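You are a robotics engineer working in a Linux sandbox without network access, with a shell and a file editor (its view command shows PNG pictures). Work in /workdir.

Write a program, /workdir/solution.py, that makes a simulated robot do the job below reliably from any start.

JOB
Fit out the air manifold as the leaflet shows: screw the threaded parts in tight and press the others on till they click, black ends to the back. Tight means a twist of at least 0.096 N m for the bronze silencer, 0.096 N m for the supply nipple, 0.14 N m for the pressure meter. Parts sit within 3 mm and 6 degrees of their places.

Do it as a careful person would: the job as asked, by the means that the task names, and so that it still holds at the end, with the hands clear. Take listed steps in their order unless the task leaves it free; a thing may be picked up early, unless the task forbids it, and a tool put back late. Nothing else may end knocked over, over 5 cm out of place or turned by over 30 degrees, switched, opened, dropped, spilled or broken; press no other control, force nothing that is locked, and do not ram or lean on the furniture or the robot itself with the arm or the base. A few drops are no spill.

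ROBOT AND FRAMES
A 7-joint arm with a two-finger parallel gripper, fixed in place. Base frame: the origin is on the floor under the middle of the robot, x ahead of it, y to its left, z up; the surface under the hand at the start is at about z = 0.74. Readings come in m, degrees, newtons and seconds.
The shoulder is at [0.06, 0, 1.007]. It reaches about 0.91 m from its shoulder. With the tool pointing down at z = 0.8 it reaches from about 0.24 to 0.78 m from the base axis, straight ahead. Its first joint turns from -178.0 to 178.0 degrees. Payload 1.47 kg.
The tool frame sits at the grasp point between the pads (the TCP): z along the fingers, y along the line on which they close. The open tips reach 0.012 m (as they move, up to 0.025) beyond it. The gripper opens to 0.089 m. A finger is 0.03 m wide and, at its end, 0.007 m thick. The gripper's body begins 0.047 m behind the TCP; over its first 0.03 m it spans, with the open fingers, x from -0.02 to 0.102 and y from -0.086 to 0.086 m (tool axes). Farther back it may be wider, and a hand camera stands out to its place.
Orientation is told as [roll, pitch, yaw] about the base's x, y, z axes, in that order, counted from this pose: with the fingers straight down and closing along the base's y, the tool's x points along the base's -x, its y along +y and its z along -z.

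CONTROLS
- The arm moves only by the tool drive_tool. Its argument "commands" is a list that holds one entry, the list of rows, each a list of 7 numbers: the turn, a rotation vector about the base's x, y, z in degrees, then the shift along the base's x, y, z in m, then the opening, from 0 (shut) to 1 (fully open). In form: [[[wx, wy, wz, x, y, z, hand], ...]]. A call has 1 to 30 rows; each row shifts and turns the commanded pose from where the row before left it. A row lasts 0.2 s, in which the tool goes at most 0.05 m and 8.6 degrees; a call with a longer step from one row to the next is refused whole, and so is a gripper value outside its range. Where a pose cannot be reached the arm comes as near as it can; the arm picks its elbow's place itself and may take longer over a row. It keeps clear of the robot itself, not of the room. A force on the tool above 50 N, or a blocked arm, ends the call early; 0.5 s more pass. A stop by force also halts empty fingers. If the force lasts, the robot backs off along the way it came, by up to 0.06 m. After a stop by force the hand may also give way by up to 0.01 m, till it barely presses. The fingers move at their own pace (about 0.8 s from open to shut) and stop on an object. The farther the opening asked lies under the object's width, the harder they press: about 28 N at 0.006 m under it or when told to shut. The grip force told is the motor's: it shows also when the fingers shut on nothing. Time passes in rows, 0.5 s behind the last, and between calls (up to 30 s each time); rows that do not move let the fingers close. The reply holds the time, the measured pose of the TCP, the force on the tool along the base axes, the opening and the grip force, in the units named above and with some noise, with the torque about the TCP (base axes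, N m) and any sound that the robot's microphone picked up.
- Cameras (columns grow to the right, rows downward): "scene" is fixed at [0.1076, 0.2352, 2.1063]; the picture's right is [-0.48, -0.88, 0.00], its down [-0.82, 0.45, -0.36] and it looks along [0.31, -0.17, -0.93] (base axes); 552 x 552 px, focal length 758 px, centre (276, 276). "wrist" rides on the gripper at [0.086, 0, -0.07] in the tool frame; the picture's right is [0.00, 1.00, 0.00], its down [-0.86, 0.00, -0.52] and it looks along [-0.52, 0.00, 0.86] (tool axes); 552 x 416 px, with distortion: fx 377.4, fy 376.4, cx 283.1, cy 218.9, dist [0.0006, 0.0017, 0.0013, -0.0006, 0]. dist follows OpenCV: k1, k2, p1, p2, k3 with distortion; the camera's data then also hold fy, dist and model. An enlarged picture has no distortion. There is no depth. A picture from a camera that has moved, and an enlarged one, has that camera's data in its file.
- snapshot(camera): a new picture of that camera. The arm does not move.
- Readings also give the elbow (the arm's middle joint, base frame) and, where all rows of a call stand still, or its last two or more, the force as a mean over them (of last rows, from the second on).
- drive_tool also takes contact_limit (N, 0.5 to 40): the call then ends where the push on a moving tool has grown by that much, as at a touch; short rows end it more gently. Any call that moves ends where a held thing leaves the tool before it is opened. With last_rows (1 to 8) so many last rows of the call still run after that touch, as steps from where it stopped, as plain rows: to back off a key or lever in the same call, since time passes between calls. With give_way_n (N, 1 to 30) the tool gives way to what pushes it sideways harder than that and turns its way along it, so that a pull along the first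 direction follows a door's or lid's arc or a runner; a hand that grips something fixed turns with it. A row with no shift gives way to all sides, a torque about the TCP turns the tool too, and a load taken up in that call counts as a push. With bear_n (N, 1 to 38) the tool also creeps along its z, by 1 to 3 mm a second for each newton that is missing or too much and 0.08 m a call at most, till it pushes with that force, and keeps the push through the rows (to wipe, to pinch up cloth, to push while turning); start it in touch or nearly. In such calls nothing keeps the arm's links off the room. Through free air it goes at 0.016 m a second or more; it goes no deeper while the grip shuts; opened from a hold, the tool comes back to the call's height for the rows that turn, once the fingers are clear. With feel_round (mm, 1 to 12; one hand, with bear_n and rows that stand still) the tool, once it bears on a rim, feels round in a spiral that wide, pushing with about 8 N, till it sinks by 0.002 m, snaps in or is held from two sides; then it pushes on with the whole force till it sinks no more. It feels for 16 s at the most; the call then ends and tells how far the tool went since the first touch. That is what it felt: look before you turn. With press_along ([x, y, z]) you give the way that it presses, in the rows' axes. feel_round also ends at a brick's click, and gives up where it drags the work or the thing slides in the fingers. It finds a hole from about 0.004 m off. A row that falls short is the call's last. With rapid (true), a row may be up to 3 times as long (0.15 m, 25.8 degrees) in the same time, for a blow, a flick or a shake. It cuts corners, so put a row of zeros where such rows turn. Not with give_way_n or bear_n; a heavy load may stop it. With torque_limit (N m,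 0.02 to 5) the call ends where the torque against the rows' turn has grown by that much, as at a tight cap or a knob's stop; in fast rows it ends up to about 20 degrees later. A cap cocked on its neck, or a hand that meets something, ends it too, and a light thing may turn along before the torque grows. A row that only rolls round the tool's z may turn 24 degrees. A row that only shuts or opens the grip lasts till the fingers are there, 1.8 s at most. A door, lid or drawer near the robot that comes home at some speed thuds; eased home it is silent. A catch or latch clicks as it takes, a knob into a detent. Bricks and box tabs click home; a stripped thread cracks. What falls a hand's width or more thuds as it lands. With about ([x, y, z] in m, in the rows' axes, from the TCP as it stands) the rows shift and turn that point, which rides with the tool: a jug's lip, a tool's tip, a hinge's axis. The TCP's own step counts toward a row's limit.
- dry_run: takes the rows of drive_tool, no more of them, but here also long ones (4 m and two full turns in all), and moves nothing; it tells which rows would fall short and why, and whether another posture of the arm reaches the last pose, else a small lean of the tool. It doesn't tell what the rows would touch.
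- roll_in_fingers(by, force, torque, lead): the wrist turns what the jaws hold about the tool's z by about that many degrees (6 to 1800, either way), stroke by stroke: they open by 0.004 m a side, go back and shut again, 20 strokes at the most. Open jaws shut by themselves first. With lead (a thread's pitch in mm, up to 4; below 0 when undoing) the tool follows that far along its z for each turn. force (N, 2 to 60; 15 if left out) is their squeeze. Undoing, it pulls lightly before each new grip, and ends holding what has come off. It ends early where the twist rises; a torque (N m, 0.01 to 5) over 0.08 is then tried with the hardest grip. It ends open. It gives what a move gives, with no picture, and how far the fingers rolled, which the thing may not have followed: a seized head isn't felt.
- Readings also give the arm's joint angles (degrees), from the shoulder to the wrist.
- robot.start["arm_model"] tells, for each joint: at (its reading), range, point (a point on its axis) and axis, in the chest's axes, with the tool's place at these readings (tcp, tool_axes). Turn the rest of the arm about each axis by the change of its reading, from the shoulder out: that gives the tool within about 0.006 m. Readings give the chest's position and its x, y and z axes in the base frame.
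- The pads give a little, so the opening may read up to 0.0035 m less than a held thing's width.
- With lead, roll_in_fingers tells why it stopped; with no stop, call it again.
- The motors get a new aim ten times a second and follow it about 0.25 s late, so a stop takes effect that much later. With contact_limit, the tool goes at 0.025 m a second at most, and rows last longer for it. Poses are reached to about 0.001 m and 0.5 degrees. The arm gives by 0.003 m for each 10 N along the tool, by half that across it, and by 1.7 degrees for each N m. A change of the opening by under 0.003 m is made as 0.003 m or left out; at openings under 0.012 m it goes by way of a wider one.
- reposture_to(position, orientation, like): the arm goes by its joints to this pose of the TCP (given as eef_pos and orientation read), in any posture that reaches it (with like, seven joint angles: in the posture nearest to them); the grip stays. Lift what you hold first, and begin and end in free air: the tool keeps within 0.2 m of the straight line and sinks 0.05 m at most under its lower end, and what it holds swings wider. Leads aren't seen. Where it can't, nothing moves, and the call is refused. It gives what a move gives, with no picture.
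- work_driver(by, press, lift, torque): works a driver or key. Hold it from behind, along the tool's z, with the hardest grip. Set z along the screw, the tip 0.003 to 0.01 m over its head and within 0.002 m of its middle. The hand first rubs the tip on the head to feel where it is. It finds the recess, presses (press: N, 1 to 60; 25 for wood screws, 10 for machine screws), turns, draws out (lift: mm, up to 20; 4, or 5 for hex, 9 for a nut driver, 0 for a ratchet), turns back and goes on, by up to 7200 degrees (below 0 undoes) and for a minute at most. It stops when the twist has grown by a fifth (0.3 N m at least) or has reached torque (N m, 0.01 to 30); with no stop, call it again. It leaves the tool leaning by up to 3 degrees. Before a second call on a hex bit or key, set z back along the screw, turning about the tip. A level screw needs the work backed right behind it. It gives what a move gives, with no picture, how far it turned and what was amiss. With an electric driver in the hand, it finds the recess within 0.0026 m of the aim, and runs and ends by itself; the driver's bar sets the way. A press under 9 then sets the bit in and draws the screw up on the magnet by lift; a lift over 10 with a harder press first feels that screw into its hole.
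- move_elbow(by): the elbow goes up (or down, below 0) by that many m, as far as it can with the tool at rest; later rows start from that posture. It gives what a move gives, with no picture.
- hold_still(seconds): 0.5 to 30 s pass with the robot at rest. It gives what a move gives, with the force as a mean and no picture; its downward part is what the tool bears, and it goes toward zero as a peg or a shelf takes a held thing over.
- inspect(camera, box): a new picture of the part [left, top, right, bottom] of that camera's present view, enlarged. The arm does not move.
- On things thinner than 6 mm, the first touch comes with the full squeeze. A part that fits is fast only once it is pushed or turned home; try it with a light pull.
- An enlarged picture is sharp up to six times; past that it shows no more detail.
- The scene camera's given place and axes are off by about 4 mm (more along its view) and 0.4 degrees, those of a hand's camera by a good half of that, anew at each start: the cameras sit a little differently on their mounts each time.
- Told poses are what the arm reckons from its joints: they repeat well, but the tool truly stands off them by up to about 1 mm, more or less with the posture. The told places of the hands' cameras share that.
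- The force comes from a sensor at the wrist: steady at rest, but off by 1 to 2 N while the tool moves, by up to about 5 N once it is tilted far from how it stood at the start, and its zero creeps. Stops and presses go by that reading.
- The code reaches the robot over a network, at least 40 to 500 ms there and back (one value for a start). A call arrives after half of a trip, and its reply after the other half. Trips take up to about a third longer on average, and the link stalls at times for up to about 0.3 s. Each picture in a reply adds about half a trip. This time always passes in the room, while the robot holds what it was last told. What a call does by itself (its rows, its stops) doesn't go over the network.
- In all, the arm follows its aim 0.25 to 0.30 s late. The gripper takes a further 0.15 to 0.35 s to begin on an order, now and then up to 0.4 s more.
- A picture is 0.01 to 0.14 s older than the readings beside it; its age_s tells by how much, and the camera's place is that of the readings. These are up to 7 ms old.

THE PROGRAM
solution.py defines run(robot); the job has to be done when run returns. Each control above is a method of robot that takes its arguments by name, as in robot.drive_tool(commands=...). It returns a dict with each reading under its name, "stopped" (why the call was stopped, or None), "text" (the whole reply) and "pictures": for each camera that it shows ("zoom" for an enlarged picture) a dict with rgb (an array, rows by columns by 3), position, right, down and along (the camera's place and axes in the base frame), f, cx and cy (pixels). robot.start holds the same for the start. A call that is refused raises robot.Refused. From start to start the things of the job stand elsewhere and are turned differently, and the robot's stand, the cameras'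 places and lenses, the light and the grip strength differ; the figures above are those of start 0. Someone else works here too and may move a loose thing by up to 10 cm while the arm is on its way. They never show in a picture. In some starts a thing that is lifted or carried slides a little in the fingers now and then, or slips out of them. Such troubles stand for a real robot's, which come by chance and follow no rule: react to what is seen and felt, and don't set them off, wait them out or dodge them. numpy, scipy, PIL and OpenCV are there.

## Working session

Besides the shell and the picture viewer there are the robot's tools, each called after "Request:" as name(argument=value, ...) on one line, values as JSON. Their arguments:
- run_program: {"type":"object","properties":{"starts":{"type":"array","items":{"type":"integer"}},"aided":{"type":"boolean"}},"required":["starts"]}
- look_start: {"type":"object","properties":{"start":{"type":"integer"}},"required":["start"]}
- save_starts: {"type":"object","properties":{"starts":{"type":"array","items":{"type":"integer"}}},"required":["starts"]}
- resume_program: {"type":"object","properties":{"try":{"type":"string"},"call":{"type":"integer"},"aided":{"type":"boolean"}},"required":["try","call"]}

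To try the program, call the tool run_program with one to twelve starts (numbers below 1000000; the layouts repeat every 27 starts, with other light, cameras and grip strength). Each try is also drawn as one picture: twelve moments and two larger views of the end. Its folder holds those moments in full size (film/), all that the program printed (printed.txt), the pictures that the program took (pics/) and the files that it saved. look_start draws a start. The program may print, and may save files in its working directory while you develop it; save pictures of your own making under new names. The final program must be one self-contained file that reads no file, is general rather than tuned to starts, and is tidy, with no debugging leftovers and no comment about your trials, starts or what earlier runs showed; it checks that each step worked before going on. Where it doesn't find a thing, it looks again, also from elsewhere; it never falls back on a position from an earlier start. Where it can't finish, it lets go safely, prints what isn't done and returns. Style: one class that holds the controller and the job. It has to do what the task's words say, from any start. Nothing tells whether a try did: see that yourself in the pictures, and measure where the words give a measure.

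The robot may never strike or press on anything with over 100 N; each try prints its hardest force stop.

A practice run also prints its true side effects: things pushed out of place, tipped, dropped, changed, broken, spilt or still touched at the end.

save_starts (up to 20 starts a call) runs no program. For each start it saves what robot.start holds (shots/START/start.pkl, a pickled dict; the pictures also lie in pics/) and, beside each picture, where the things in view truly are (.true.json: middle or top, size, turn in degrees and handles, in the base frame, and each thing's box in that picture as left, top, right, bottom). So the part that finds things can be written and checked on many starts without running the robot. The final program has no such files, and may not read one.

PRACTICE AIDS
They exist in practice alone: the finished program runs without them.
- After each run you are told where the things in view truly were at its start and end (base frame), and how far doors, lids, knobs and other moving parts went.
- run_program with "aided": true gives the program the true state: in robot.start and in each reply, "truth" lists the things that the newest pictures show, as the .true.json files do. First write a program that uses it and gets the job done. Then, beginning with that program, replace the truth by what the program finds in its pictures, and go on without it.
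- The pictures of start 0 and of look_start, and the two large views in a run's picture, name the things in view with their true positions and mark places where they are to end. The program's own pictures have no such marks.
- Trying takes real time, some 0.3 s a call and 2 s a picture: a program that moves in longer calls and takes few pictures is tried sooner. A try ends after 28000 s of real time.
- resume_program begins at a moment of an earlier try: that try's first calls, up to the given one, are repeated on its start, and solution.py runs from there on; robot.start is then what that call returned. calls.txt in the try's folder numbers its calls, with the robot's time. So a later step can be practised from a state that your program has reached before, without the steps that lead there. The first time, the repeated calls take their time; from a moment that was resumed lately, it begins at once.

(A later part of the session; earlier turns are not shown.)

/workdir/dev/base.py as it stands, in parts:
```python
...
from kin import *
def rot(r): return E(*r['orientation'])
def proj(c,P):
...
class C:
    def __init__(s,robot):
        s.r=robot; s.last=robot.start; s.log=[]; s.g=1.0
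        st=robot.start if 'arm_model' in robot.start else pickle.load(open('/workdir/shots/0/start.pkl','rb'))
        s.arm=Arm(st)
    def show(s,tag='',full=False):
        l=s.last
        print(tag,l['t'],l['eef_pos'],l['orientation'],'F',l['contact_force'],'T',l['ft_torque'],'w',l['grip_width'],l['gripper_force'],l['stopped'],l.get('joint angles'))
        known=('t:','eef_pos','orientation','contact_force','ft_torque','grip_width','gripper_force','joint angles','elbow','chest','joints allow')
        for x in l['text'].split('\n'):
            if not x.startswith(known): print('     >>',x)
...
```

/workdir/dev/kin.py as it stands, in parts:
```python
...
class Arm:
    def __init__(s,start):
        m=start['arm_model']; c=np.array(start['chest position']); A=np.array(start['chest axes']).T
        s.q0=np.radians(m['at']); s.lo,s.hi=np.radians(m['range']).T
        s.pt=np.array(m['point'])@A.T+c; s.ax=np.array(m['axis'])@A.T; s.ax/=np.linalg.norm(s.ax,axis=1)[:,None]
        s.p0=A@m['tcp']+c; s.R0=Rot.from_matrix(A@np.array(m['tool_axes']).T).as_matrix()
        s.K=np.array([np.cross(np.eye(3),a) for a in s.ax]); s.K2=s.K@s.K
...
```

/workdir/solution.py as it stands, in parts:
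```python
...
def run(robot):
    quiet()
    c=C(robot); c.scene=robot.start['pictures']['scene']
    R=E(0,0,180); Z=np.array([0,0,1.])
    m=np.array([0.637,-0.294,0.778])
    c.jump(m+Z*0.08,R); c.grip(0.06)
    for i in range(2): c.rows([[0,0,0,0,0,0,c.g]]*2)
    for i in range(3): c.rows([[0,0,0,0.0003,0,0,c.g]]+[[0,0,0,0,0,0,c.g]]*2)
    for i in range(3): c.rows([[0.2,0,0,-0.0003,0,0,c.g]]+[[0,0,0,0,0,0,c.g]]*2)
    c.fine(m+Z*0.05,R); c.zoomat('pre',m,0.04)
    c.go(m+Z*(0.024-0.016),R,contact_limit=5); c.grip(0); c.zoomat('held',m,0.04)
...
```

```bash
mkdir -p /workdir/dev/src; cd /workdir/dev/src; cat > a_geom.py <<'EOF'
"""Fits out the air manifold: finds each part, stands it up if it lies, and screws or presses it home."""
from types import SimpleNamespace as Record

import cv2
import numpy as np
from scipy.spatial import cKDTree
from scipy.spatial.transform import Rotation

MM = 0.001
X, Y, Z = np.eye(3)
FINGERS_DOWN = np.diag([-1.0, 1.0, -1.0])
FULL_OPENING = 0.0889
CAMERA_PLACE = np.array([0.086, 0.0, -0.07])
CAMERA_AXES = np.array([[0.0, 1.0, 0.0], [-0.8548, 0.0, -0.5189], [-0.5189, 0.0, 0.8548]]).T


# ---------------------------------------------------------------- poses (4 x 4, also stacked)

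def unit(v):
    return v / np.linalg.norm(v, axis=-1, keepdims=True).clip(1e-9)


def pose(place=(0, 0, 0), axes=np.eye(3)):
    place, axes = np.asarray(place, float), np.asarray(axes, float)
    out = np.zeros(np.broadcast_shapes(place.shape[:-1], axes.shape[:-2]) + (4, 4))
    out[..., :3, :3], out[..., :3, 3], out[..., 3, 3] = axes, place, 1
    return out


def turn(axis, degrees):
    vectors = np.radians(np.asarray(degrees, float))[..., None] * axis
    return pose(axes=Rotation.from_rotvec(vectors).as_matrix())


def inverse(frame):
    axes = np.swapaxes(frame[..., :3, :3], -1, -2)
    return pose(-(axes @ frame[..., :3, 3:])[..., 0], axes)


def carry(frame, points):
    return np.asarray(points) @ frame[:3, :3].T + frame[:3, 3]


def raised(frame, height):
    return pose(np.multiply.outer(height, Z)) @ frame


def turned_at(point, rotation):
    return pose(point) @ rotation @ pose(-np.asarray(point))


def turn_between(first, second):
    """The rotation vector, in degrees about the base's axes, that leads from one pose to another."""
    return Rotation.from_matrix(second[:3, :3] @ first[:3, :3].T).as_rotvec(degrees=True)


def angle(a, b):
    return np.degrees(np.arccos(np.clip(np.sum(unit(a) * unit(b), axis=-1), -1, 1)))


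def axes_along(z, y):
    z = unit(z)
    x = unit(np.cross(y, z))
    return np.stack([x, np.cross(z, x), z], axis=-1)


def nudge(step):
    """A small motion given as three shifts and three turns in radians."""
    step = np.asarray(step)
    return pose(step[..., :3], Rotation.from_rotvec(step[..., 3:]).as_matrix())


# ---------------------------------------------------------------- solids
# A solid is a prism: its frame, and three half sizes plus a radius that rounds it about its z.

def box(x0, x1, y0, y1, z0, z1):
    low, high = np.array([x0, y0, z0]) * MM, np.array([x1, y1, z1]) * MM
    return pose((low + high) / 2)[None], np.append(np.abs(high - low) / 2, 0)[None]


def rod(diameter, z0, z1, x=0, y=0):
    return pose(np.array([x, y, (z0 + z1) / 2]) * MM)[None], np.array([[0, 0, z1 - z0, diameter]]) * MM / 2


def joined(solids):
    frames, sizes = zip(*solids)
    return np.concatenate(frames, axis=-3), np.concatenate(sizes)


def placed(frame, solids, margin=0.0):
    sizes = solids[1]
    round_ = sizes[:, 3:] > 0
    return frame[..., None, :, :] @ solids[0], sizes + margin * np.where(round_, [0, 0, 1, 1], [1, 1, 1, 0])


def extent(axes, sizes, directions):
    local = directions @ axes
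    return (np.abs(local) @ sizes[..., :3, None])[..., 0] + sizes[..., 3:] * np.hypot(local[..., 0], local[..., 1])


def clearance(moving, fixed, enough=0.02):
    """For each of many placings of the moving solids, their least distance to the fixed ones."""
    (frames, sizes), (fixed_frames, fixed_sizes) = moving, fixed
    frames = frames.reshape((-1,) + frames.shape[-3:])
    half, fixed_half = (s[:, :3] + s[:, 3:] * [1, 1, 0] for s in (sizes, fixed_sizes))
    offsets = frames[:, :, None, :3, 3] - fixed_frames[:, :3, 3]
    local = np.einsum('nkmi,mij->nkmj', offsets, fixed_frames[:, :3, :3], optimize=True)
    outside = local - local.clip(-fixed_half, fixed_half)
    near = np.linalg.norm(outside, axis=-1) < np.linalg.norm(half, axis=1)[:, None] + enough
    n, k, m = np.nonzero(near)
    a, b, offset = frames[n, k, :3, :3], fixed_frames[m, :3, :3], offsets[n, k, m]
    rows_a, rows_b = a.transpose(0, 2, 1), b.transpose(0, 2, 1)
    radial = [offset - r[:, 2] * np.sum(offset * r[:, 2], axis=1, keepdims=True) for r in (rows_a, rows_b)]
    directions = unit(np.concatenate([rows_a, rows_b, np.cross(rows_a[:, :, None], rows_b[:, None]).reshape(-1, 9, 3),
                                      np.stack(radial + [(b @ outside[n, k, m, :, None])[..., 0]], axis=1)], axis=1))
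    gaps = (np.abs(directions @ offset[..., None])[..., 0]
            - extent(a, sizes[k], directions) - extent(b, fixed_sizes[m], directions))
    gaps[np.linalg.norm(directions, axis=-1) < 0.5] = -1
    least = np.full(len(frames), enough)
    np.minimum.at(least, n, gaps.max(axis=1))
    return least


def tip_reach(opening):
    """How far the fingertips stand beyond the TCP; the fingers swing forward as they close."""
    return np.sqrt(0.055 ** 2 - (opening / 2 - 0.009) ** 2) - 0.030


def finger_solids(opening, closing_to=None):
    """The fingers and their linkage, with the room that they sweep in closing."""
    inner = opening if closing_to is None else closing_to
    y0, y1, tip = inner / 2 / MM, opening / 2 / MM, tip_reach(inner) / MM
    return joined(solid for s in (1, -1) for solid in (
        box(-15.5, 15.5, s * y0, s * (y1 + 7), tip - 43, tip),
        box(-9, 9, s * y1, s * (y1 + 12), tip - 43, tip - 9),
        box(-13, 13, s * y1, s * (y1 + 24), tip - 60, tip - 39),
        box(-11, 11, s * y1, s * (y1 + 42), -100, tip - 54)))


PALM = joined([box(-23, 23, -56, 56, -80, -45), box(-41, 41, -58, 58, -152, -72), box(-62, -35, -26, 26, -140, -82),
               box(68, 118, -20, 20, -108, -56), box(35, 90, -10, 10, -135, -85), rod(104, -320, -150)])


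# ---------------------------------------------------------------- the arm

def arm_from(start):
    """The arm's axes in the base frame, and a table of postures that seeds the inverse kinematics."""
    model = start['arm_model']
    chest = pose(start['chest position'], np.transpose(start['chest axes']))
    axes = unit(np.array(model['axis']) @ chest[:3, :3].T)
    low, high = np.radians(model['range']).T
    low, high = np.maximum(low + 0.17, np.radians([-120, -80, -180, 30, -180, -75, -180])), high - 0.17
    high[[0, 3]] = np.radians([120, 160])
    arm = Record(zero=np.radians(model['at']), low=low, high=high, axes=axes, points=carry(chest, model['point']),
                 cross=np.array([np.cross(np.eye(3), axis) for axis in axes]),
                 tool=chest @ pose(model['tcp'], Rotation.from_matrix(np.transpose(model['tool_axes'])).as_matrix()))
    postures = np.random.default_rng(0).uniform(low, high, (200000, 7)) * [0.8, 1, 0.1, 1, 1, 1, 1]
    tools = np.concatenate([forward(arm, chunk)[0] for chunk in np.split(postures, 20)])
    useful = (tools[:, 2, 2] < 0.2) & (tools[:, 0, 3] > 0.1) & (np.abs(tools[:, 2, 3] - 0.95) < 0.35)
    arm.postures, arm.tree = postures[useful], cKDTree(pose_key(tools[useful]))
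    return arm


def pose_key(tools):
    return np.hstack([tools[:, :3, 3], 0.15 * tools[:, :3, 1], 0.3 * tools[:, :3, 2]])


def forward(arm, postures):
    """The tool's pose, and a point and the axis of every joint, for each posture."""
    count = len(postures)
    axes, shift = np.tile(np.eye(3), (count, 1, 1)), np.zeros((count, 3))
    points, directions = np.empty((2, count, 7, 3))
    change = (postures - arm.zero)[:, :, None, None]
    turns = np.eye(3) + np.sin(change) * arm.cross + (1 - np.cos(change)) * (arm.cross @ arm.cross)
    for j in range(7):
        points[:, j], directions[:, j] = axes @ arm.points[j] + shift, axes @ arm.axes[j]
        axes = axes @ turns[:, j]
        shift = points[:, j] - axes @ arm.points[j]
    return pose(shift, axes) @ arm.tool, points, directions


def follow(arm, goals, postures, rounds=10, relax=0):
    """Postures near the given ones that reach the goals, and whether they do.

    The first `relax` rounds also draw the elbow up and the joints away from their stops."""
    for step in range(rounds):
        tools, points, directions = forward(arm, postures)
        twist = np.cross(tools[:, :3, :3], goals[:, :3, :3], axis=1).sum(axis=2) / 2
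        error = np.hstack([goals[:, :3, 3] - tools[:, :3, 3], 0.25 * twist])[..., None]
        columns = np.concatenate([np.cross(directions, tools[:, None, :3, 3] - points), 0.25 * directions], axis=2)
        rows = columns.transpose(0, 2, 1)
        drift = np.zeros_like(postures)
        if step < relax:
            drift -= 0.4 * (postures - postures.clip(arm.low + 0.25, arm.high - 0.25))
            drift[:, 2] -= 0.3 * postures[:, 2]
        damping = (1e-3 if step < relax else 3e-5) * np.eye(6)
        change = (columns @ np.linalg.solve(rows @ columns + damping, error - rows @ drift[..., None]))[..., 0] + drift
        change *= np.minimum(1, 0.5 / np.abs(change).max(axis=1, keepdims=True).clip(1e-9))
        postures = (postures + change).clip(arm.low, arm.high)
    return postures, (np.linalg.norm(error[..., 0], axis=1) < 0.0004) & (np.sum(tools * goals, axis=(1, 2)) > 0) & (
        np.sum(tools[:, :3, :3] * goals[:, :3, :3], axis=(1, 2)) > 2)


def strain(arm, postures):
    """How awkward postures are: elbow swung aside, joints near their stops, arm stretched or wrist straight."""
    near_stop = np.abs(postures - postures.clip(arm.low + 0.3, arm.high - 0.3)).sum(axis=1)
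    return (0.6 * np.abs(postures[:, 2]) + 3 * near_stop + 0.15 * np.abs(postures[:, 4])
            + 4 * (0.45 - np.abs(postures[:, 5])).clip(0) + 0.5 * (postures[:, 5] < 0))


def link_solids(arm, postures):
    """The upper arm, the forearm and the wrist's housing."""
    _, points, directions = forward(arm, postures)
    frames = [pose((points[:, a] + points[:, b]) / 2, axes_along(points[:, b] - points[:, a], directions[:, 3]))
              for a, b in ((1, 3), (3, 5))]
    frames.append(pose(points[:, 5], axes_along(directions[:, 5], directions[:, 4])))
    return np.stack(frames, axis=1), np.array([[0, 0, 0.2, 0.1], [0, 0, 0.175, 0.09], [0, 0, 0.095, 0.06]])
EOF
cat > /workdir/dev/t4.py <<'EOF'
import sys,time,pickle,json; sys.path.insert(0,'src')
from a_geom import *
st=pickle.load(open('../shots/0/start.pkl','rb'))
t=time.time(); arm=arm_from(st); print(time.time()-t,len(arm.postures))
def solve(goals,k=4):
    i=arm.tree.query(pose_key(goals),k)[1]
    q,ok=follow(arm,np.repeat(goals,k,0),arm.postures[i.ravel()],14,8)
    c=np.where(ok,strain(arm,q),np.inf).reshape(-1,k); return q.reshape(-1,k,7)[np.arange(len(c)),c.argmin(1)],c.min(1)
for tilt in (0,30,45,60):
  print('tilt',tilt)
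  for r in (0.33,0.4,0.5,0.6,0.7,0.8,0.85,0.88,0.9,0.92):
    az=np.arange(0,360,30)
    G=pose([r,0,0.75])@turn(Z,az)@turn(Y,-tilt)@pose(axes=FINGERS_DOWN)@turn(Z,180)@pose([0,0,-0.025])
    t=time.time(); q,c=solve(G); print(r,c.round(1),round(time.time()-t,3))
m=0
for s in range(27):
    for x in json.load(open(f'../shots/{s}/pics/000_scene.true.json'))['things']:
        d=np.hypot(x['centre'][0]-.06,x['centre'][1])
        if d>0.74 and 'leaf' not in x['name']: print(s,x['name'],round(d,3),end='; ')
        if x['tilt'] not in (0,90,97) or (x['name']=='pressure meter' and x['tilt']): print('\n',s,x)
EOF
cd /workdir/dev; python3 t4.py
```

```text
0.5855627059936523 54125
tilt 0
0.33 [ 3. inf inf inf inf inf inf inf inf inf inf inf] 0.006
0.4 [0.8 0.8 0.8 0.8 0.8 0.9 2.  0.9 0.8 0.8 0.7 0.8] 0.005
0.5 [0.  0.  0.  0.  0.  0.1 inf 0.1 0.  0.  0.  0. ] 0.007
0.6 [0.  0.  0.1 0.1 0.1 0.1 2.2 0.1 0.  0.  0.  0. ] 0.005
0.7 [0.  0.  0.  0.  0.  0.1 inf 0.1 0.  0.  0.  0. ] 0.005
0.8 [inf inf inf inf inf inf inf inf inf inf inf inf] 0.006
0.85 [inf inf inf inf inf inf inf inf inf inf inf inf] 0.005
0.88 [inf inf inf inf inf inf inf inf inf inf inf inf] 0.005
0.9 [inf inf inf inf inf inf inf inf inf inf inf inf] 0.005
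0.92 [inf inf inf inf inf inf inf inf inf inf inf inf] 0.005
tilt 30
0.33 [inf inf 1.4 0.9 0.9 1.9 inf inf 0.9 0.9 1.5 inf] 0.005
0.4 [inf inf 0.8 0.4 0.4 1.  inf 1.  0.4 0.4 0.8 inf] 0.005
0.5 [1.6 0.9 0.2 0.1 0.1 0.8 inf 0.7 0.1 0.1 0.2 0.8] 0.005
0.6 [1.4 1.  0.2 0.1 0.1 0.5 inf 0.6 0.1 0.2 0.1 0.9] 0.005
0.7 [1.1 0.9 0.1 0.1 0.8 inf inf inf 0.8 0.1 0.2 0.8] 0.005
0.8 [1.1 0.1 0.1 inf inf inf inf inf inf inf 0.1 0.2] 0.005
0.85 [0.5 0.1 inf inf inf inf inf inf inf inf inf 0.1] 0.005
0.88 [0.  0.3 inf inf inf inf inf inf inf inf inf 0.3] 0.005
0.9 [0.4 inf inf inf inf inf inf inf inf inf inf inf] 0.005
0.92 [inf inf inf inf inf inf inf inf inf inf inf inf] 0.005
tilt 45
0.33 [inf inf 1.3 0.9 0.9 inf inf inf 0.9 0.9 1.3 inf] 0.005
0.4 [inf inf 0.8 0.5 0.6 inf inf inf 0.7 0.5 1.2 inf] 0.005
0.5 [inf 0.9 0.2 1.3 0.3 0.8 inf 0.8 0.3 0.2 0.2 1.2] 0.005
0.6 [0.6 0.3 0.3 0.1 0.1 inf inf inf 0.1 0.1 0.2 0.3] 0.006
0.7 [0.6 0.8 0.2 0.1 inf inf inf inf inf 0.1 0.2 0.4] 0.005
0.8 [1.3 0.5 0.2 inf inf inf inf inf inf inf 0.2 0.4] 0.005
0.85 [1.8 0.4 0.8 inf inf inf inf inf inf inf 0.8 0.3] 0.005
0.88 [1.8 0.2 inf inf inf inf inf inf inf inf inf 0.2] 0.005
0.9 [1.6 0.2 inf inf inf inf inf inf inf inf inf 0.2] 0.005
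0.92 [1.3 0.9 inf inf inf inf inf inf inf inf inf 0.9] 0.006
tilt 60
0.33 [inf inf 0.9 1.2 1.  inf inf inf 1.  1.3 0.9 inf] 0.005
0.4 [inf inf 0.8 0.8 0.8 inf inf 1.  0.8 0.9 1.1 inf] 0.005
0.5 [inf 1.4 0.8 0.4 0.4 0.8 inf 0.8 0.4 0.4 0.8 1.5] 0.007
0.6 [1.2 0.9 0.3 0.1 0.3 inf inf inf 0.3 0.1 0.3 0.7] 0.005
0.7 [0.6 0.7 0.2 0.1 inf inf inf inf inf 0.1 0.2 0.7] 0.005
0.8 [0.6 0.7 0.2 inf inf inf inf inf inf inf 0.2 0.3] 0.005
0.85 [0.5 0.3 0.7 inf inf inf inf inf inf inf 0.7 0.3] 0.005
0.88 [0.5 0.3 inf inf inf inf inf inf inf inf inf 0.3] 0.005
0.9 [0.8 0.3 inf inf inf inf inf inf inf inf inf 0.2] 0.005
0.92 [1.1 0.4 inf inf inf inf inf inf inf inf inf 0.4] 0.005
1 hose fitting 0.829; 2 hose fitting 0.786; 2 bronze silencer 0.783; 2 supply nipple 0.764; 4 green solenoid valve 0.766; 5 green solenoid valve 0.844; 5 bronze silencer 0.784; 5 supply nipple 0.757; 6 pressure meter 0.797; 6 regulator cap 0.747; 7 hose fitting 0.791; 8 green solenoid valve 0.821; 8 blue solenoid valve 0.802; 8 port stopper 0.745; 8 bronze silencer 0.798; 9 blue solenoid valve 0.784; 
 9 {'name': 'bronze silencer', 'centre': [0.592, -0.235, 0.752], 'size': [0.019, 0.022, 0.045], 'yaw': -84.0, 'tilt': 77, 'foot_top_z': [0.738, 0.767], 'box': [369, 271, 390, 283]}
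9 bronze silencer 0.821; 9 pressure meter 0.805; 10 green solenoid valve 0.811; 10 port stopper 0.767; 10 bronze silencer 0.829; 
 10 {'name': 'pressure meter', 'centre': [0.642, -0.156, 0.755], 'size': [0.04, 0.04, 0.038], 'yaw': -170.0, 'tilt': 53, 'foot_top_z': [0.725, 0.785], 'box': [322, 215, 341, 233]}
11 blanking plate 0.827; 
 11 {'name': 'supply nipple', 'centre': [0.604, -0.143, 0.75], 'size': [0.019, 0.022, 0.044], 'yaw': -74.0, 'tilt': 89, 'foot_top_z': [0.74, 0.76], 'box': [373, 369, 398, 384]}
13 green solenoid valve 0.747; 
 14 {'name': 'hose fitting', 'centre': [0.687, 0.025, 0.749], 'size': [0.016, 0.016, 0.031], 'yaw': 48.0, 'tilt': 96, 'foot_top_z': [0.738, 0.76], 'box': [273, 219, 282, 230]}
15 green solenoid valve 0.788; 15 bronze silencer 0.787; 16 green solenoid valve 0.822; 16 hose fitting 0.775; 
 16 {'name': 'supply nipple', 'centre': [0.686, -0.199, 0.749], 'size': [0.019, 0.022, 0.044], 'yaw': -108.0, 'tilt': 94, 'foot_top_z': [0.739, 0.76], 'box': [244, 155, 261, 171]}
16 pressure meter 0.76; 17 green solenoid valve 0.774; 19 hose fitting 0.748; 20 bronze silencer 0.802; 20 regulator cap 0.818; 21 hose fitting 0.749; 21 regulator cap 0.817; 22 port stopper 0.778; 22 supply nipple 0.745; 22 pressure meter 0.856; 23 green solenoid valve 0.78; 
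 23 {'name': 'hose fitting', 'centre': [0.642, 0.191, 0.749], 'size': [0.016, 0.016, 0.031], 'yaw': 65.0, 'tilt': 77, 'foot_top_z': [0.734, 0.763], 'box': [224, 224, 234, 236]}
23 pressure meter 0.778; 24 green solenoid valve 0.801; 24 bronze silencer 0.818; 26 port stopper 0.803; 
 26 {'name': 'pressure meter', 'centre': [0.455, -0.056, 0.76], 'size': [0.04, 0.04, 0.038], 'yaw': 86.0, 'tilt': 90, 'foot_top_z': [0.732, 0.788]}
```

```bash
cd /workdir/dev; cat > collect.py <<'EOF'
import sys; sys.path.insert(0,'/workdir/dev/src')
from a_geom import *
import pickle
def run(robot):
    sys.stdout=open('out.txt','w',buffering=1)
    arm=arm_from(robot.start); S=Record(q=np.radians(robot.start['joint angles']),last=robot.start); log=[]
    truth={(t['name'],tuple(t['centre'])):t for t in robot.start['truth']}
    things=[t for t in truth.values() if 'leaf' not in t['name']]
    obst=joined([box(0,1500,-1000,1000,0,790),box(720,1000,-330,330,740,850),box(770,1000,-330,330,740,930),box(810,1000,-330,330,740,1020)])
    def clear(q):
        T=forward(arm,q)[0]
        return np.minimum(clearance(placed(T,joined([PALM,finger_solids(0.089)])),obst),clearance(link_solids(arm,q),obst))
    def go(q):
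        for lift in (0,0.05,0.1,0.2,0.3):
            e=np.array([S.q,q]); T=forward(arm,e)[0]; T[:,2,3]+=lift; T[:,:2,3]*=1-lift*.7
            v=follow(arm,T,e)[0] if lift else e
            way=[S.q,v[0],v[1],q]
            if all(clear(np.linspace(a,b,20)).min()>0.005 for a,b in zip(way,way[1:])): break
        else: print('no way'); return False
        for a,b in zip(way,way[1:]):
            if np.abs(a-b).max()<1e-3: continue
            n=int(np.ceil(np.abs(a-b)[:6].max()/1.2))
            for w in np.linspace(a,b,n+1)[1:]:
                T=forward(arm,w[None])[0][0]
                try: S.last=robot.reposture_to(position=T[:3,3].tolist(),orientation=Rotation.from_matrix(T[:3,:3]@FINGERS_DOWN).as_euler('xyz',degrees=True).tolist(),like=np.degrees(w).tolist())
                except robot.Refused as e: print('refused',e,np.degrees(w).round()); return False
                S.q=np.radians(S.last['joint angles']); print(S.last['t'],np.degrees(w).round(),np.degrees(S.q-w).round(),S.last['stopped'])
        S.last=robot.hold_still(seconds=0.5)
        return True
    def view(target,dist,tilts,away=None):
        g=np.array(np.meshgrid(tilts,np.arange(0,360,45),np.arange(0,360,45))).reshape(3,-1)
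        cam=pose(target)@turn(Z,g[1])@turn(Y,g[0])@turn(Z,g[2])@pose([0,0,dist],FINGERS_DOWN)
        G=cam@inverse(pose(CAMERA_PLACE,CAMERA_AXES)); k=3
        i=arm.tree.query(pose_key(G),k)[1]; G=np.repeat(G,k,0); cam=np.repeat(cam,k,0)
        q,ok=follow(arm,G,arm.postures[i.ravel()],14,8)
        c=strain(arm,q)+0.3*np.abs(q-S.q).sum(1)+0.01*np.repeat(g[0],k)+np.where(ok&(clear(q)>0.015),0,np.inf)
        if away is not None: c+=0.1*(40-angle(cam[:,:3,2],away)).clip(0)
        j=c.argmin()
        if np.isfinite(c[j]) and go(q[j]): return cam[j,:3,2]
        print('no view',target)
    def snap(tag):
        r=robot.snapshot(camera='wrist'); log.append((tag,r,S.last)); return r['pictures']['wrist']
    def zoom(tag,P,rad):
        T=pose(S.last['eef_pos'],Rotation.from_euler('xyz',S.last['orientation'],degrees=True).as_matrix()@FINGERS_DOWN)@pose(CAMERA_PLACE,CAMERA_AXES)
        d=carry(inverse(T),P); u=377*d[:2]/d[2]+[283,219]; h=max(377*rad/d[2],35)
        if not(30<u[0]<522 and 30<u[1]<290): return False
        r=robot.inspect(camera='wrist',box=[int(max(0,u[0]-h)),int(max(0,u[1]-h)),int(min(552,u[0]+h)),int(min(416,u[1]+h))]); log.append((tag,r,S.last)); return True
    log.append(('start',robot.start,robot.start))
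    T=forward(arm,S.q[None])[0]; T[0,2,3]=1.12; T[0,:2,3]*=0.95
    seen=set()
    for x,y in ((0.45,-0.36),(0.7,-0.36),(0.68,0),(0.45,0),(0.45,0.36),(0.7,0.36)):
        if view([x,y,0.74],0.42,[0,15,30]) is None: continue
        snap('survey')
        for i,t in enumerate(things):
            if i not in seen and zoom(('far',i),np.array(t['centre']),0.055): seen.add(i)
    for P in ([0.59,0.04,0.776],[0.57,-0.29,0.758]):
        a=None
        for k in range(2):
            a=view(P,0.27,[15,30],a); snap('fixture')
    for i in sorted(range(len(things)),key=lambda i:things[i]['centre'][1]):
        a=None;P=np.array(things[i]['centre'])
        for k in range(2):
            a=view(P,0.21,[15,30,45],a)
            if a is not None: zoom(('near',i),P,0.055 if 'valve' in things[i]['name'] or 'blank' in things[i]['name'] else 0.04)
    pickle.dump((things,log),open('log.pkl','wb'))
EOF
cp collect.py ../solution.py
```

```text
(no output)
```

Request:
run_program(starts=[1,3,5,8,9,10,11,14,17,23,24,26], aided=true)

```text
start 1: the program ran to its end; ended at 111 s after 109 calls; force stops 0; side effects: none; picture: runs/008_start1/film.png
truly, at the start (base frame, m): red solenoid valve middle [0.64, 0.372, 0.752], turned 102.0 degrees; green solenoid valve middle [0.491, 0.026, 0.752], turned -95.0 degrees; blue solenoid valve middle [0.707, 0.101, 0.752], turned -12.0 degrees; blanking plate middle [0.482, 0.139, 0.749], turned -145.0 degrees; hose fitting middle [0.584, -0.45, 0.748], turned -15.0 degrees; hose fitting middle [0.414, 0.008, 0.748], turned 35.0 degrees; hose fitting middle [0.85, -0.251, 0.748], turned 142.0 degrees; port stopper middle [0.488, -0.151, 0.748], turned -33.0 degrees; bronze silencer middle [0.714, -0.066, 0.749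], turned -102.0 degrees; bronze silencer middle [0.708, -0.121, 0.749], turned -21.0 degrees; supply nipple middle [0.75, -0.193, 0.75], turned -178.0 degrees; pressure meter middle [0.577, -0.148, 0.759], turned -25.0 degrees; regulator cap middle [0.705, 0.275, 0.752], turned -125.0 degrees
truly, at the end (base frame, m): red solenoid valve middle [0.64, 0.372, 0.752], turned 102.0 degrees; green solenoid valve middle [0.491, 0.026, 0.752], turned -95.0 degrees; blue solenoid valve middle [0.707, 0.101, 0.752], turned -12.0 degrees; hose fitting middle [0.584, -0.45, 0.748], turned -15.0 degrees; hose fitting middle [0.85, -0.251, 0.748], turned 142.0 degrees; port stopper middle [0.488, -0.151, 0.748], turned -33.0 degrees; bronze silencer middle [0.714, -0.066, 0.749], turned -102.0 degrees; bronze silencer middle [0.708, -0.121, 0.749], turned -21.0 degrees; supply nipple middle [0.75, -0.193, 0.75], turned -178.0 degrees; pressure meter middle [0.577, -0.148, 0.759], turned -25.0 degrees; regulator cap middle [0.705, 0.275, 0.752], turned -125.0 degrees; valve block leaflet middle [0.889, 0.099, 0.873], turned -81.0 degrees

start 3: the program ran to its end; ended at 145 s after 120 calls; force stops 0; side effects: none; picture: runs/008_start3/film.png
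truly, at the start (base frame, m): red solenoid valve middle [0.497, 0.188, 0.752], turned -8.0 degrees; green solenoid valve middle [0.428, 0.334, 0.752], turned -36.0 degrees; blue solenoid valve middle [0.478, 0.529, 0.752], turned 52.0 degrees; blanking plate middle [0.61, 0.327, 0.749], turned 125.0 degrees; hose fitting middle [0.545, -0.157, 0.748], turned -26.0 degrees; hose fitting middle [0.483, -0.019, 0.748], turned -151.0 degrees; hose fitting middle [0.405, -0.184, 0.748], turned 48.0 degrees; port stopper middle [0.719, -0.305, 0.748], turned -98.0 degrees; bronze silencer middle [0.39, -0.112, 0.749], turned -50.0 degrees; bronze silencer middle [0.647, -0.095, 0.749], turned -24.0 degrees; supply nipple middle [0.758, -0.097, 0.75], turned -32.0 degrees; pressure meter middle [0.729, 0.007, 0.759], turned -97.0 degrees; regulator cap middle [0.721, 0.227, 0.752], turned 76.0 degrees
truly, at the end (base frame, m): red solenoid valve middle [0.497, 0.188, 0.752], turned -8.0 degrees; green solenoid valve middle [0.428, 0.334, 0.752], turned -36.0 degrees; blue solenoid valve middle [0.478, 0.529, 0.752], turned 52.0 degrees; blanking plate middle [0.61, 0.327, 0.749], turned 125.0 degrees; hose fitting middle [0.545, -0.157, 0.748], turned -26.0 degrees; hose fitting middle [0.483, -0.019, 0.748], turned -151.0 degrees; hose fitting middle [0.405, -0.184, 0.748], turned 48.0 degrees; port stopper middle [0.719, -0.305, 0.748], turned -98.0 degrees; bronze silencer middle [0.39, -0.112, 0.749], turned -50.0 degrees; bronze silencer middle [0.647, -0.095, 0.749], turned -24.0 degrees; supply nipple middle [0.758, -0.097, 0.75], turned -32.0 degrees; pressure meter middle [0.729, 0.007, 0.759], turned -97.0 degrees; regulator cap middle [0.721, 0.227, 0.752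], turned 76.0 degrees

start 5: the program ran to its end; ended at 140 s after 121 calls; force stops 0; side effects: none; picture: runs/008_start5/film.png
truly, at the start (base frame, m): red solenoid valve middle [0.565, 0.311, 0.752], turned -178.0 degrees; green solenoid valve middle [0.804, 0.398, 0.752], turned 130.0 degrees; blue solenoid valve middle [0.337, 0.382, 0.752], turned -135.0 degrees; blanking plate middle [0.648, 0.346, 0.749], turned -179.0 degrees; hose fitting middle [0.489, 0.088, 0.748], turned 124.0 degrees; hose fitting middle [0.672, -0.095, 0.748], turned 149.0 degrees; hose fitting middle [0.658, -0.227, 0.748], turned -156.0 degrees; port stopper middle [0.647, -0.304, 0.748], turned 54.0 degrees; bronze silencer middle [0.748, -0.376, 0.749], turned 119.0 degrees; bronze silencer middle [0.568, -0.396, 0.749], turned -121.0 degrees; supply nipple middle [0.772, -0.256, 0.75], turned -97.0 degrees; pressure meter middle [0.452, -0.3, 0.759], turned -59.0 degrees; regulator cap middle [0.605, 0.446, 0.752], turned -64.0 degrees
truly, at the end (base frame, m): red solenoid valve middle [0.565, 0.311, 0.752], turned -178.0 degrees; green solenoid valve middle [0.804, 0.398, 0.752], turned 130.0 degrees; blue solenoid valve middle [0.337, 0.382, 0.752], turned -135.0 degrees; blanking plate middle [0.648, 0.346, 0.749], turned -179.0 degrees; hose fitting middle [0.489, 0.088, 0.748], turned 124.0 degrees; hose fitting middle [0.672, -0.095, 0.748], turned 149.0 degrees; hose fitting middle [0.658, -0.227, 0.748], turned -156.0 degrees; port stopper middle [0.647, -0.304, 0.748], turned 54.0 degrees; bronze silencer middle [0.748, -0.376, 0.749], turned 119.0 degrees; bronze silencer middle [0.568, -0.396, 0.749], turned -121.0 degrees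; supply nipple middle [0.772, -0.256, 0.75], turned -97.0 degrees; pressure meter middle [0.452, -0.3, 0.759], turned -59.0 degrees; regulator cap middle [0.605, 0.446, 0.752], turned -64.0 degrees

start 8: the program ran to its end; ended at 150 s after 121 calls; force stops 0; side effects: none; picture: runs/008_start8/film.png
truly, at the start (base frame, m): red solenoid valve middle [0.718, 0.219, 0.752], turned -35.0 degrees; green solenoid valve middle [0.798, 0.359, 0.752], turned 172.0 degrees; blue solenoid valve middle [0.726, 0.446, 0.752], turned -170.0 degrees; blanking plate middle [0.492, 0.147, 0.749], turned 9.0 degrees; hose fitting middle [0.699, -0.183, 0.748], turned -53.0 degrees; hose fitting middle [0.571, -0.386, 0.748], turned -74.0 degrees; hose fitting middle [0.642, -0.245, 0.763], turned 112.0 degrees; port stopper middle [0.702, -0.377, 0.748], turned 164.0 degrees; bronze silencer middle [0.816, -0.255, 0.749], turned -147.0 degrees; bronze silencer middle [0.731, 0.069, 0.749], turned 77.0 degrees; supply nipple middle [0.372, -0.075, 0.75], turned -167.0 degrees; pressure meter middle [0.464, -0.281, 0.759], turned 131.0 degrees; regulator cap middle [0.634, 0.365, 0.752], turned 40.0 degrees
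truly, at the end (base frame, m): red solenoid valve middle [0.718, 0.219, 0.752], turned -35.0 degrees; green solenoid valve middle [0.798, 0.359, 0.752], turned 172.0 degrees; blue solenoid valve middle [0.726, 0.446, 0.752], turned -170.0 degrees; blanking plate middle [0.492, 0.147, 0.749], turned 9.0 degrees; hose fitting middle [0.699, -0.183, 0.748], turned -53.0 degrees; hose fitting middle [0.571, -0.386, 0.748], turned -74.0 degrees; hose fitting middle [0.642, -0.245, 0.763], turned 112.0 degrees; port stopper middle [0.702, -0.377, 0.748], turned 164.0 degrees; bronze silencer middle [0.816, -0.255, 0.749], turned -147.0 degrees; bronze silencer middle [0.731, 0.069, 0.749], turned 77.0 degrees; supply nipple middle [0.372, -0.075, 0.75], turned -167.0 degrees; pressure meter middle [0.464, -0.281, 0.759], turned 131.0 degrees; regulator cap middle [0.634, 0.365, 0.752], turned 40.0 degrees; valve block leaflet middle [0.871, 0.064, 0.873], turned -89.0 degrees

start 9: the program ran to its end; ended at 124 s after 125 calls; force stops 0; side effects: none; picture: runs/008_start9/film.png
truly, at the start (base frame, m): red solenoid valve middle [0.629, 0.305, 0.752], turned -112.0 degrees; green solenoid valve middle [0.72, -0.039, 0.752], turned 109.0 degrees; blue solenoid valve middle [0.759, 0.354, 0.752], turned 107.0 degrees; blanking plate middle [0.663, 0.196, 0.749], turned 27.0 degrees; hose fitting middle [0.442, -0.049, 0.748], turned 158.0 degrees; hose fitting middle [0.464, -0.397, 0.748], turned 171.0 degrees; hose fitting middle [0.553, -0.363, 0.748], turned 66.0 degrees; port stopper middle [0.503, -0.142, 0.748], turned 144.0 degrees; bronze silencer middle [0.592, -0.235, 0.752], turned -84.0 degrees; bronze silencer middle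 [0.789, -0.377, 0.749], turned -23.0 degrees; supply nipple middle [0.723, -0.279, 0.75], turned 91.0 degrees; pressure meter middle [0.812, -0.287, 0.759], turned 137.0 degrees; regulator cap middle [0.522, 0.223, 0.752], turned -20.0 degrees
truly, at the end (base frame, m): red solenoid valve middle [0.629, 0.305, 0.752], turned -112.0 degrees; green solenoid valve middle [0.72, -0.039, 0.752], turned 109.0 degrees; blue solenoid valve middle [0.759, 0.354, 0.752], turned 107.0 degrees; blanking plate middle [0.663, 0.196, 0.749], turned 27.0 degrees; hose fitting middle [0.442, -0.049, 0.748], turned 158.0 degrees; hose fitting middle [0.464, -0.397, 0.748], turned 171.0 degrees; hose fitting middle [0.553, -0.363, 0.748], turned 66.0 degrees; port stopper middle [0.503, -0.142, 0.748], turned 144.0 degrees; bronze silencer middle [0.592, -0.235, 0.752], turned -84.0 degrees; bronze silencer middle [0.789, -0.377, 0.749], turned -23.0 degrees; supply nipple middle [0.723, -0.279, 0.75], turned 91.0 degrees; pressure meter middle [0.812, -0.287, 0.759], turned 137.0 degrees; regulator cap middle [0.522, 0.223, 0.752], turned -20.0 degrees; valve block leaflet middle [0.881, 0.007, 0.873], turned -93.0 degrees

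start 10: the program ran to its end; ended at 142 s after 116 calls; force stops 0; side effects: none; picture: runs/008_start10/film.png
truly, at the start (base frame, m): red solenoid valve middle [0.671, 0.382, 0.752], turned -52.0 degrees; green solenoid valve middle [0.795, 0.343, 0.752], turned 176.0 degrees; blue solenoid valve middle [0.46, 0.124, 0.752], turned -99.0 degrees; blanking plate middle [0.507, 0.472, 0.749], turned -116.0 degrees; hose fitting middle [0.709, -0.147, 0.748], turned -172.0 degrees; hose fitting middle [0.705, -0.068, 0.748], turned -57.0 degrees; hose fitting middle [0.532, -0.367, 0.748], turned 146.0 degrees; port stopper middle [0.751, -0.332, 0.748], turned -26.0 degrees; bronze silencer middle [0.418, 0.039, 0.749], turned -62.0 degrees; bronze silencer middle [0.835, -0.295, 0.749], turned -126.0 degrees; supply nipple middle [0.494, -0.024, 0.75], turned 90.0 degrees; pressure meter middle [0.642, -0.156, 0.755], turned -170.0 degrees; regulator cap middle [0.513, 0.26, 0.752], turned 53.0 degrees; valve block leaflet middle [0.86, -0.009, 0.873], turned -94.0 degrees
truly, at the end (base frame, m): red solenoid valve middle [0.671, 0.382, 0.752], turned -52.0 degrees; green solenoid valve middle [0.795, 0.343, 0.752], turned 176.0 degrees; blue solenoid valve middle [0.46, 0.124, 0.752], turned -99.0 degrees; blanking plate middle [0.507, 0.472, 0.749], turned -116.0 degrees; hose fitting middle [0.709, -0.147, 0.748], turned -172.0 degrees; hose fitting middle [0.705, -0.068, 0.748], turned -57.0 degrees; hose fitting middle [0.532, -0.367, 0.748], turned 146.0 degrees; port stopper middle [0.751, -0.332, 0.748], turned -26.0 degrees; bronze silencer middle [0.418, 0.039, 0.749], turned -62.0 degrees; bronze silencer middle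 [0.835, -0.295, 0.749], turned -126.0 degrees; supply nipple middle [0.494, -0.024, 0.75], turned 90.0 degrees; pressure meter middle [0.642, -0.156, 0.755], turned -170.0 degrees

start 11: the program ran to its end; ended at 156 s after 117 calls; force stops 0; side effects: none; picture: runs/008_start11/film.png
truly, at the start (base frame, m): red solenoid valve middle [0.602, 0.286, 0.752], turned 176.0 degrees; green solenoid valve middle [0.369, 0.284, 0.752], turned -172.0 degrees; blue solenoid valve middle [0.535, 0.508, 0.752], turned -78.0 degrees; blanking plate middle [0.836, 0.285, 0.749], turned -110.0 degrees; hose fitting middle [0.468, -0.091, 0.748], turned 54.0 degrees; hose fitting middle [0.453, -0.241, 0.748], turned 151.0 degrees; hose fitting middle [0.735, -0.196, 0.748], turned -70.0 degrees; port stopper middle [0.546, -0.137, 0.748], turned 127.0 degrees; bronze silencer middle [0.55, -0.362, 0.749], turned -54.0 degrees; bronze silencer middle [0.742, -0.125, 0.749], turned 20.0 degrees; supply nipple middle [0.604, -0.143, 0.75], turned -74.0 degrees; pressure meter middle [0.455, -0.179, 0.759], turned -30.0 degrees; regulator cap middle [0.714, 0.168, 0.752], turned -115.0 degrees
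truly, at the end (base frame, m): red solenoid valve middle [0.602, 0.286, 0.752], turned 176.0 degrees; green solenoid valve middle [0.369, 0.284, 0.752], turned -172.0 degrees; blue solenoid valve middle [0.535, 0.508, 0.752], turned -78.0 degrees; blanking plate middle [0.836, 0.285, 0.749], turned -110.0 degrees; hose fitting middle [0.468, -0.091, 0.748], turned 54.0 degrees; hose fitting middle [0.453, -0.241, 0.748], turned 151.0 degrees; hose fitting middle [0.735, -0.196, 0.748], turned -70.0 degrees; port stopper middle [0.546, -0.137, 0.748], turned 127.0 degrees; bronze silencer middle [0.55, -0.362, 0.749], turned -54.0 degrees; bronze silencer middle [0.742, -0.125, 0.749], turned 20.0 degrees; supply nipple middle [0.604, -0.143, 0.75], turned -74.0 degrees; pressure meter middle [0.455, -0.179, 0.759], turned -30.0 degrees; regulator cap middle [0.714, 0.168, 0.752], turned -115.0 degrees

start 14: the program ran to its end; ended at 137 s after 128 calls; force stops 0; side effects: none; picture: runs/008_start14/film.png
truly, at the start (base frame, m): red solenoid valve middle [0.498, 0.207, 0.752], turned -180.0 degrees; green solenoid valve middle [0.469, 0.129, 0.752], turned 98.0 degrees; blue solenoid valve middle [0.628, 0.423, 0.752], turned -108.0 degrees; blanking plate middle [0.486, 0.307, 0.749], turned -126.0 degrees; hose fitting middle [0.741, -0.207, 0.748], turned -129.0 degrees; hose fitting middle [0.687, 0.025, 0.749], turned 48.0 degrees; hose fitting middle [0.478, -0.269, 0.748], turned 103.0 degrees; port stopper middle [0.746, 0.021, 0.748], turned 116.0 degrees; bronze silencer middle [0.715, -0.042, 0.749], turned 117.0 degrees; bronze silencer middle [0.736, -0.13, 0.749], turned -57.0 degrees; supply nipple middle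 [0.6, -0.388, 0.75], turned 55.0 degrees; pressure meter middle [0.417, 0.044, 0.759], turned -78.0 degrees; regulator cap middle [0.427, 0.399, 0.752], turned -168.0 degrees
truly, at the end (base frame, m): green solenoid valve middle [0.469, 0.129, 0.752], turned 98.0 degrees; blue solenoid valve middle [0.628, 0.423, 0.752], turned -108.0 degrees; hose fitting middle [0.741, -0.207, 0.748], turned -129.0 degrees; hose fitting middle [0.687, 0.025, 0.749], turned 48.0 degrees; hose fitting middle [0.478, -0.269, 0.748], turned 103.0 degrees; port stopper middle [0.746, 0.021, 0.748], turned 116.0 degrees; bronze silencer middle [0.715, -0.042, 0.749], turned 117.0 degrees; bronze silencer middle [0.736, -0.13, 0.749], turned -57.0 degrees; supply nipple middle [0.6, -0.388, 0.75], turned 55.0 degrees; pressure meter middle [0.417, 0.044, 0.759], turned -78.0 degrees; regulator cap middle [0.427, 0.399, 0.752], turned -168.0 degrees; valve block leaflet middle [0.9, 0.092, 0.873], turned -85.0 degrees

start 17: the program ran to its end; ended at 114 s after 118 calls; force stops 0; side effects: none; picture: runs/008_start17/film.png
truly, at the start (base frame, m): red solenoid valve middle [0.683, 0.204, 0.752], turned -108.0 degrees; green solenoid valve middle [0.795, 0.241, 0.752], turned -50.0 degrees; blue solenoid valve middle [0.565, 0.416, 0.752], turned -113.0 degrees; blanking plate middle [0.508, 0.247, 0.749], turned 37.0 degrees; hose fitting middle [0.457, 0.066, 0.748], turned -77.0 degrees; hose fitting middle [0.714, -0.336, 0.748], turned 106.0 degrees; hose fitting middle [0.441, -0.437, 0.748], turned -36.0 degrees; port stopper middle [0.433, -0.34, 0.748], turned 170.0 degrees; bronze silencer middle [0.578, -0.447, 0.749], turned 173.0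 degrees; bronze silencer middle [0.706, 0.004, 0.749], turned 80.0 degrees; supply nipple middle [0.442, -0.199, 0.75], turned -44.0 degrees; pressure meter middle [0.364, -0.282, 0.759], turned 131.0 degrees; regulator cap middle [0.388, 0.292, 0.752], turned 47.0 degrees; valve block leaflet middle [0.84, -0.08, 0.873], turned -89.0 degrees
truly, at the end (base frame, m): red solenoid valve middle [0.683, 0.204, 0.752], turned -108.0 degrees; green solenoid valve middle [0.795, 0.241, 0.752], turned -50.0 degrees; blue solenoid valve middle [0.565, 0.416, 0.752], turned -113.0 degrees; blanking plate middle [0.508, 0.247, 0.749], turned 37.0 degrees; hose fitting middle [0.457, 0.066, 0.748], turned -77.0 degrees; hose fitting middle [0.714, -0.336, 0.748], turned 106.0 degrees; hose fitting middle [0.441, -0.437, 0.748], turned -36.0 degrees; port stopper middle [0.433, -0.34, 0.748], turned 170.0 degrees; bronze silencer middle [0.578, -0.447, 0.749], turned 173.0 degrees; bronze silencer middle [0.706, 0.004, 0.749], turned 80.0 degrees; supply nipple middle [0.442, -0.199, 0.75], turned -44.0 degrees; pressure meter middle [0.364, -0.282, 0.759], turned 131.0 degrees; regulator cap middle [0.388, 0.292, 0.752], turned 47.0 degrees

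start 23: the program ran to its end; ended at 149 s after 116 calls; force stops 0; side effects: none; picture: runs/008_start23/film.png
truly, at the start (base frame, m): red solenoid valve middle [0.599, 0.363, 0.752], turned -106.0 degrees; green solenoid valve middle [0.591, 0.572, 0.752], turned -73.0 degrees; blue solenoid valve middle [0.438, 0.335, 0.752], turned 115.0 degrees; blanking plate middle [0.665, -0.039, 0.749], turned -68.0 degrees; hose fitting middle [0.642, 0.191, 0.749], turned 65.0 degrees; hose fitting middle [0.71, -0.119, 0.748], turned -70.0 degrees; hose fitting middle [0.673, -0.206, 0.748], turned 116.0 degrees; port stopper middle [0.496, -0.202, 0.748], turned 151.0 degrees; bronze silencer middle [0.467, 0.115, 0.749], turned 32.0 degrees; bronze silencer middle [0.438, 0.021, 0.749], turned 17.0 degrees; supply nipple middle [0.448, -0.085, 0.75], turned 64.0 degrees; pressure meter middle [0.801, -0.237, 0.759], turned -131.0 degrees; regulator cap middle [0.428, 0.241, 0.752], turned 176.0 degrees
truly, at the end (base frame, m): red solenoid valve middle [0.599, 0.363, 0.752], turned -106.0 degrees; green solenoid valve middle [0.591, 0.572, 0.752], turned -73.0 degrees; blue solenoid valve middle [0.438, 0.335, 0.752], turned 115.0 degrees; blanking plate middle [0.665, -0.039, 0.749], turned -68.0 degrees; hose fitting middle [0.642, 0.191, 0.749], turned 65.0 degrees; hose fitting middle [0.71, -0.119, 0.748], turned -70.0 degrees; hose fitting middle [0.673, -0.206, 0.748], turned 116.0 degrees; port stopper middle [0.496, -0.202, 0.748], turned 151.0 degrees; bronze silencer middle [0.467, 0.115, 0.749], turned 32.0 degrees; bronze silencer middle [0.438, 0.021, 0.749], turned 17.0 degrees; supply nipple middle [0.448, -0.085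, 0.75], turned 64.0 degrees; pressure meter middle [0.801, -0.237, 0.759], turned -131.0 degrees; regulator cap middle [0.428, 0.241, 0.752], turned 176.0 degrees

start 24: the program ran to its end; ended at 128 s after 115 calls; force stops 0; side effects: none; picture: runs/008_start24/film.png
truly, at the start (base frame, m): red solenoid valve middle [0.475, 0.135, 0.752], turned 161.0 degrees; green solenoid valve middle [0.644, 0.548, 0.752], turned 70.0 degrees; blue solenoid valve middle [0.695, 0.262, 0.752], turned -146.0 degrees; blanking plate middle [0.632, 0.421, 0.749], turned -107.0 degrees; hose fitting middle [0.469, -0.076, 0.748], turned -76.0 degrees; hose fitting middle [0.69, -0.122, 0.748], turned 123.0 degrees; hose fitting middle [0.488, -0.371, 0.748], turned 43.0 degrees; port stopper middle [0.529, 0.045, 0.748], turned -158.0 degrees; bronze silencer middle [0.713, -0.078, 0.749], turned -173.0 degrees; bronze silencer middle [0.835, -0.262, 0.749], turned -49.0 degrees; supply nipple middle [0.488, -0.144, 0.75], turned 46.0 degrees; pressure meter middle [0.601, -0.137, 0.759], turned -112.0 degrees; regulator cap middle [0.45, 0.305, 0.752], turned 164.0 degrees
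truly, at the end (base frame, m): red solenoid valve middle [0.475, 0.135, 0.752], turned 161.0 degrees; green solenoid valve middle [0.644, 0.548, 0.752], turned 70.0 degrees; blue solenoid valve middle [0.695, 0.262, 0.752], turned -146.0 degrees; blanking plate middle [0.632, 0.421, 0.749], turned -107.0 degrees; hose fitting middle [0.469, -0.076, 0.748], turned -76.0 degrees; hose fitting middle [0.69, -0.122, 0.748], turned 123.0 degrees; hose fitting middle [0.488, -0.371, 0.748], turned 43.0 degrees; port stopper middle [0.529, 0.045, 0.748], turned -158.0 degrees; bronze silencer middle [0.713, -0.078, 0.749], turned -173.0 degrees; bronze silencer middle [0.835, -0.262, 0.749], turned -49.0 degrees; supply nipple middle [0.488, -0.144, 0.75], turned 46.0 degrees; pressure meter middle [0.601, -0.137, 0.759], turned -112.0 degrees

start 26: the program ran to its end; ended at 144 s after 117 calls; force stops 0; side effects: none; picture: runs/008_start26/film.png
truly, at the start (base frame, m): red solenoid valve middle [0.581, 0.52, 0.752], turned 48.0 degrees; green solenoid valve middle [0.504, 0.279, 0.752], turned -140.0 degrees; blue solenoid valve middle [0.65, 0.282, 0.752], turned -85.0 degrees; blanking plate middle [0.335, 0.337, 0.749], turned 114.0 degrees; hose fitting middle [0.699, -0.257, 0.748], turned -96.0 degrees; hose fitting middle [0.432, 0.058, 0.748], turned 1.0 degrees; hose fitting middle [0.333, -0.17, 0.748], turned -4.0 degrees; port stopper middle [0.77, -0.376, 0.748], turned 54.0 degrees; bronze silencer middle [0.361, -0.111, 0.749], turned 118.0 degrees; bronze silencer middle [0.655, -0.156, 0.749], turned -160.0 degrees; supply nipple middle [0.673, -0.094, 0.75], turned 176.0 degrees; pressure meter middle [0.455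, -0.056, 0.76], turned 86.0 degrees; regulator cap middle [0.48, 0.468, 0.752], turned 165.0 degrees; valve block leaflet middle [0.824, 0.032, 0.873], turned -92.0 degrees
truly, at the end (base frame, m): red solenoid valve middle [0.581, 0.52, 0.752], turned 48.0 degrees; green solenoid valve middle [0.504, 0.279, 0.752], turned -140.0 degrees; blue solenoid valve middle [0.65, 0.282, 0.752], turned -85.0 degrees; blanking plate middle [0.335, 0.337, 0.749], turned 114.0 degrees; hose fitting middle [0.699, -0.257, 0.748], turned -96.0 degrees; hose fitting middle [0.333, -0.17, 0.748], turned -4.0 degrees; port stopper middle [0.77, -0.376, 0.748], turned 54.0 degrees; bronze silencer middle [0.361, -0.111, 0.749], turned 118.0 degrees; bronze silencer middle [0.655, -0.156, 0.749], turned -160.0 degrees; supply nipple middle [0.673, -0.094, 0.75], turned 176.0 degrees; pressure meter middle [0.455, -0.056, 0.76], turned 86.0 degrees; regulator cap middle [0.48, 0.468, 0.752], turned 165.0 degrees
```

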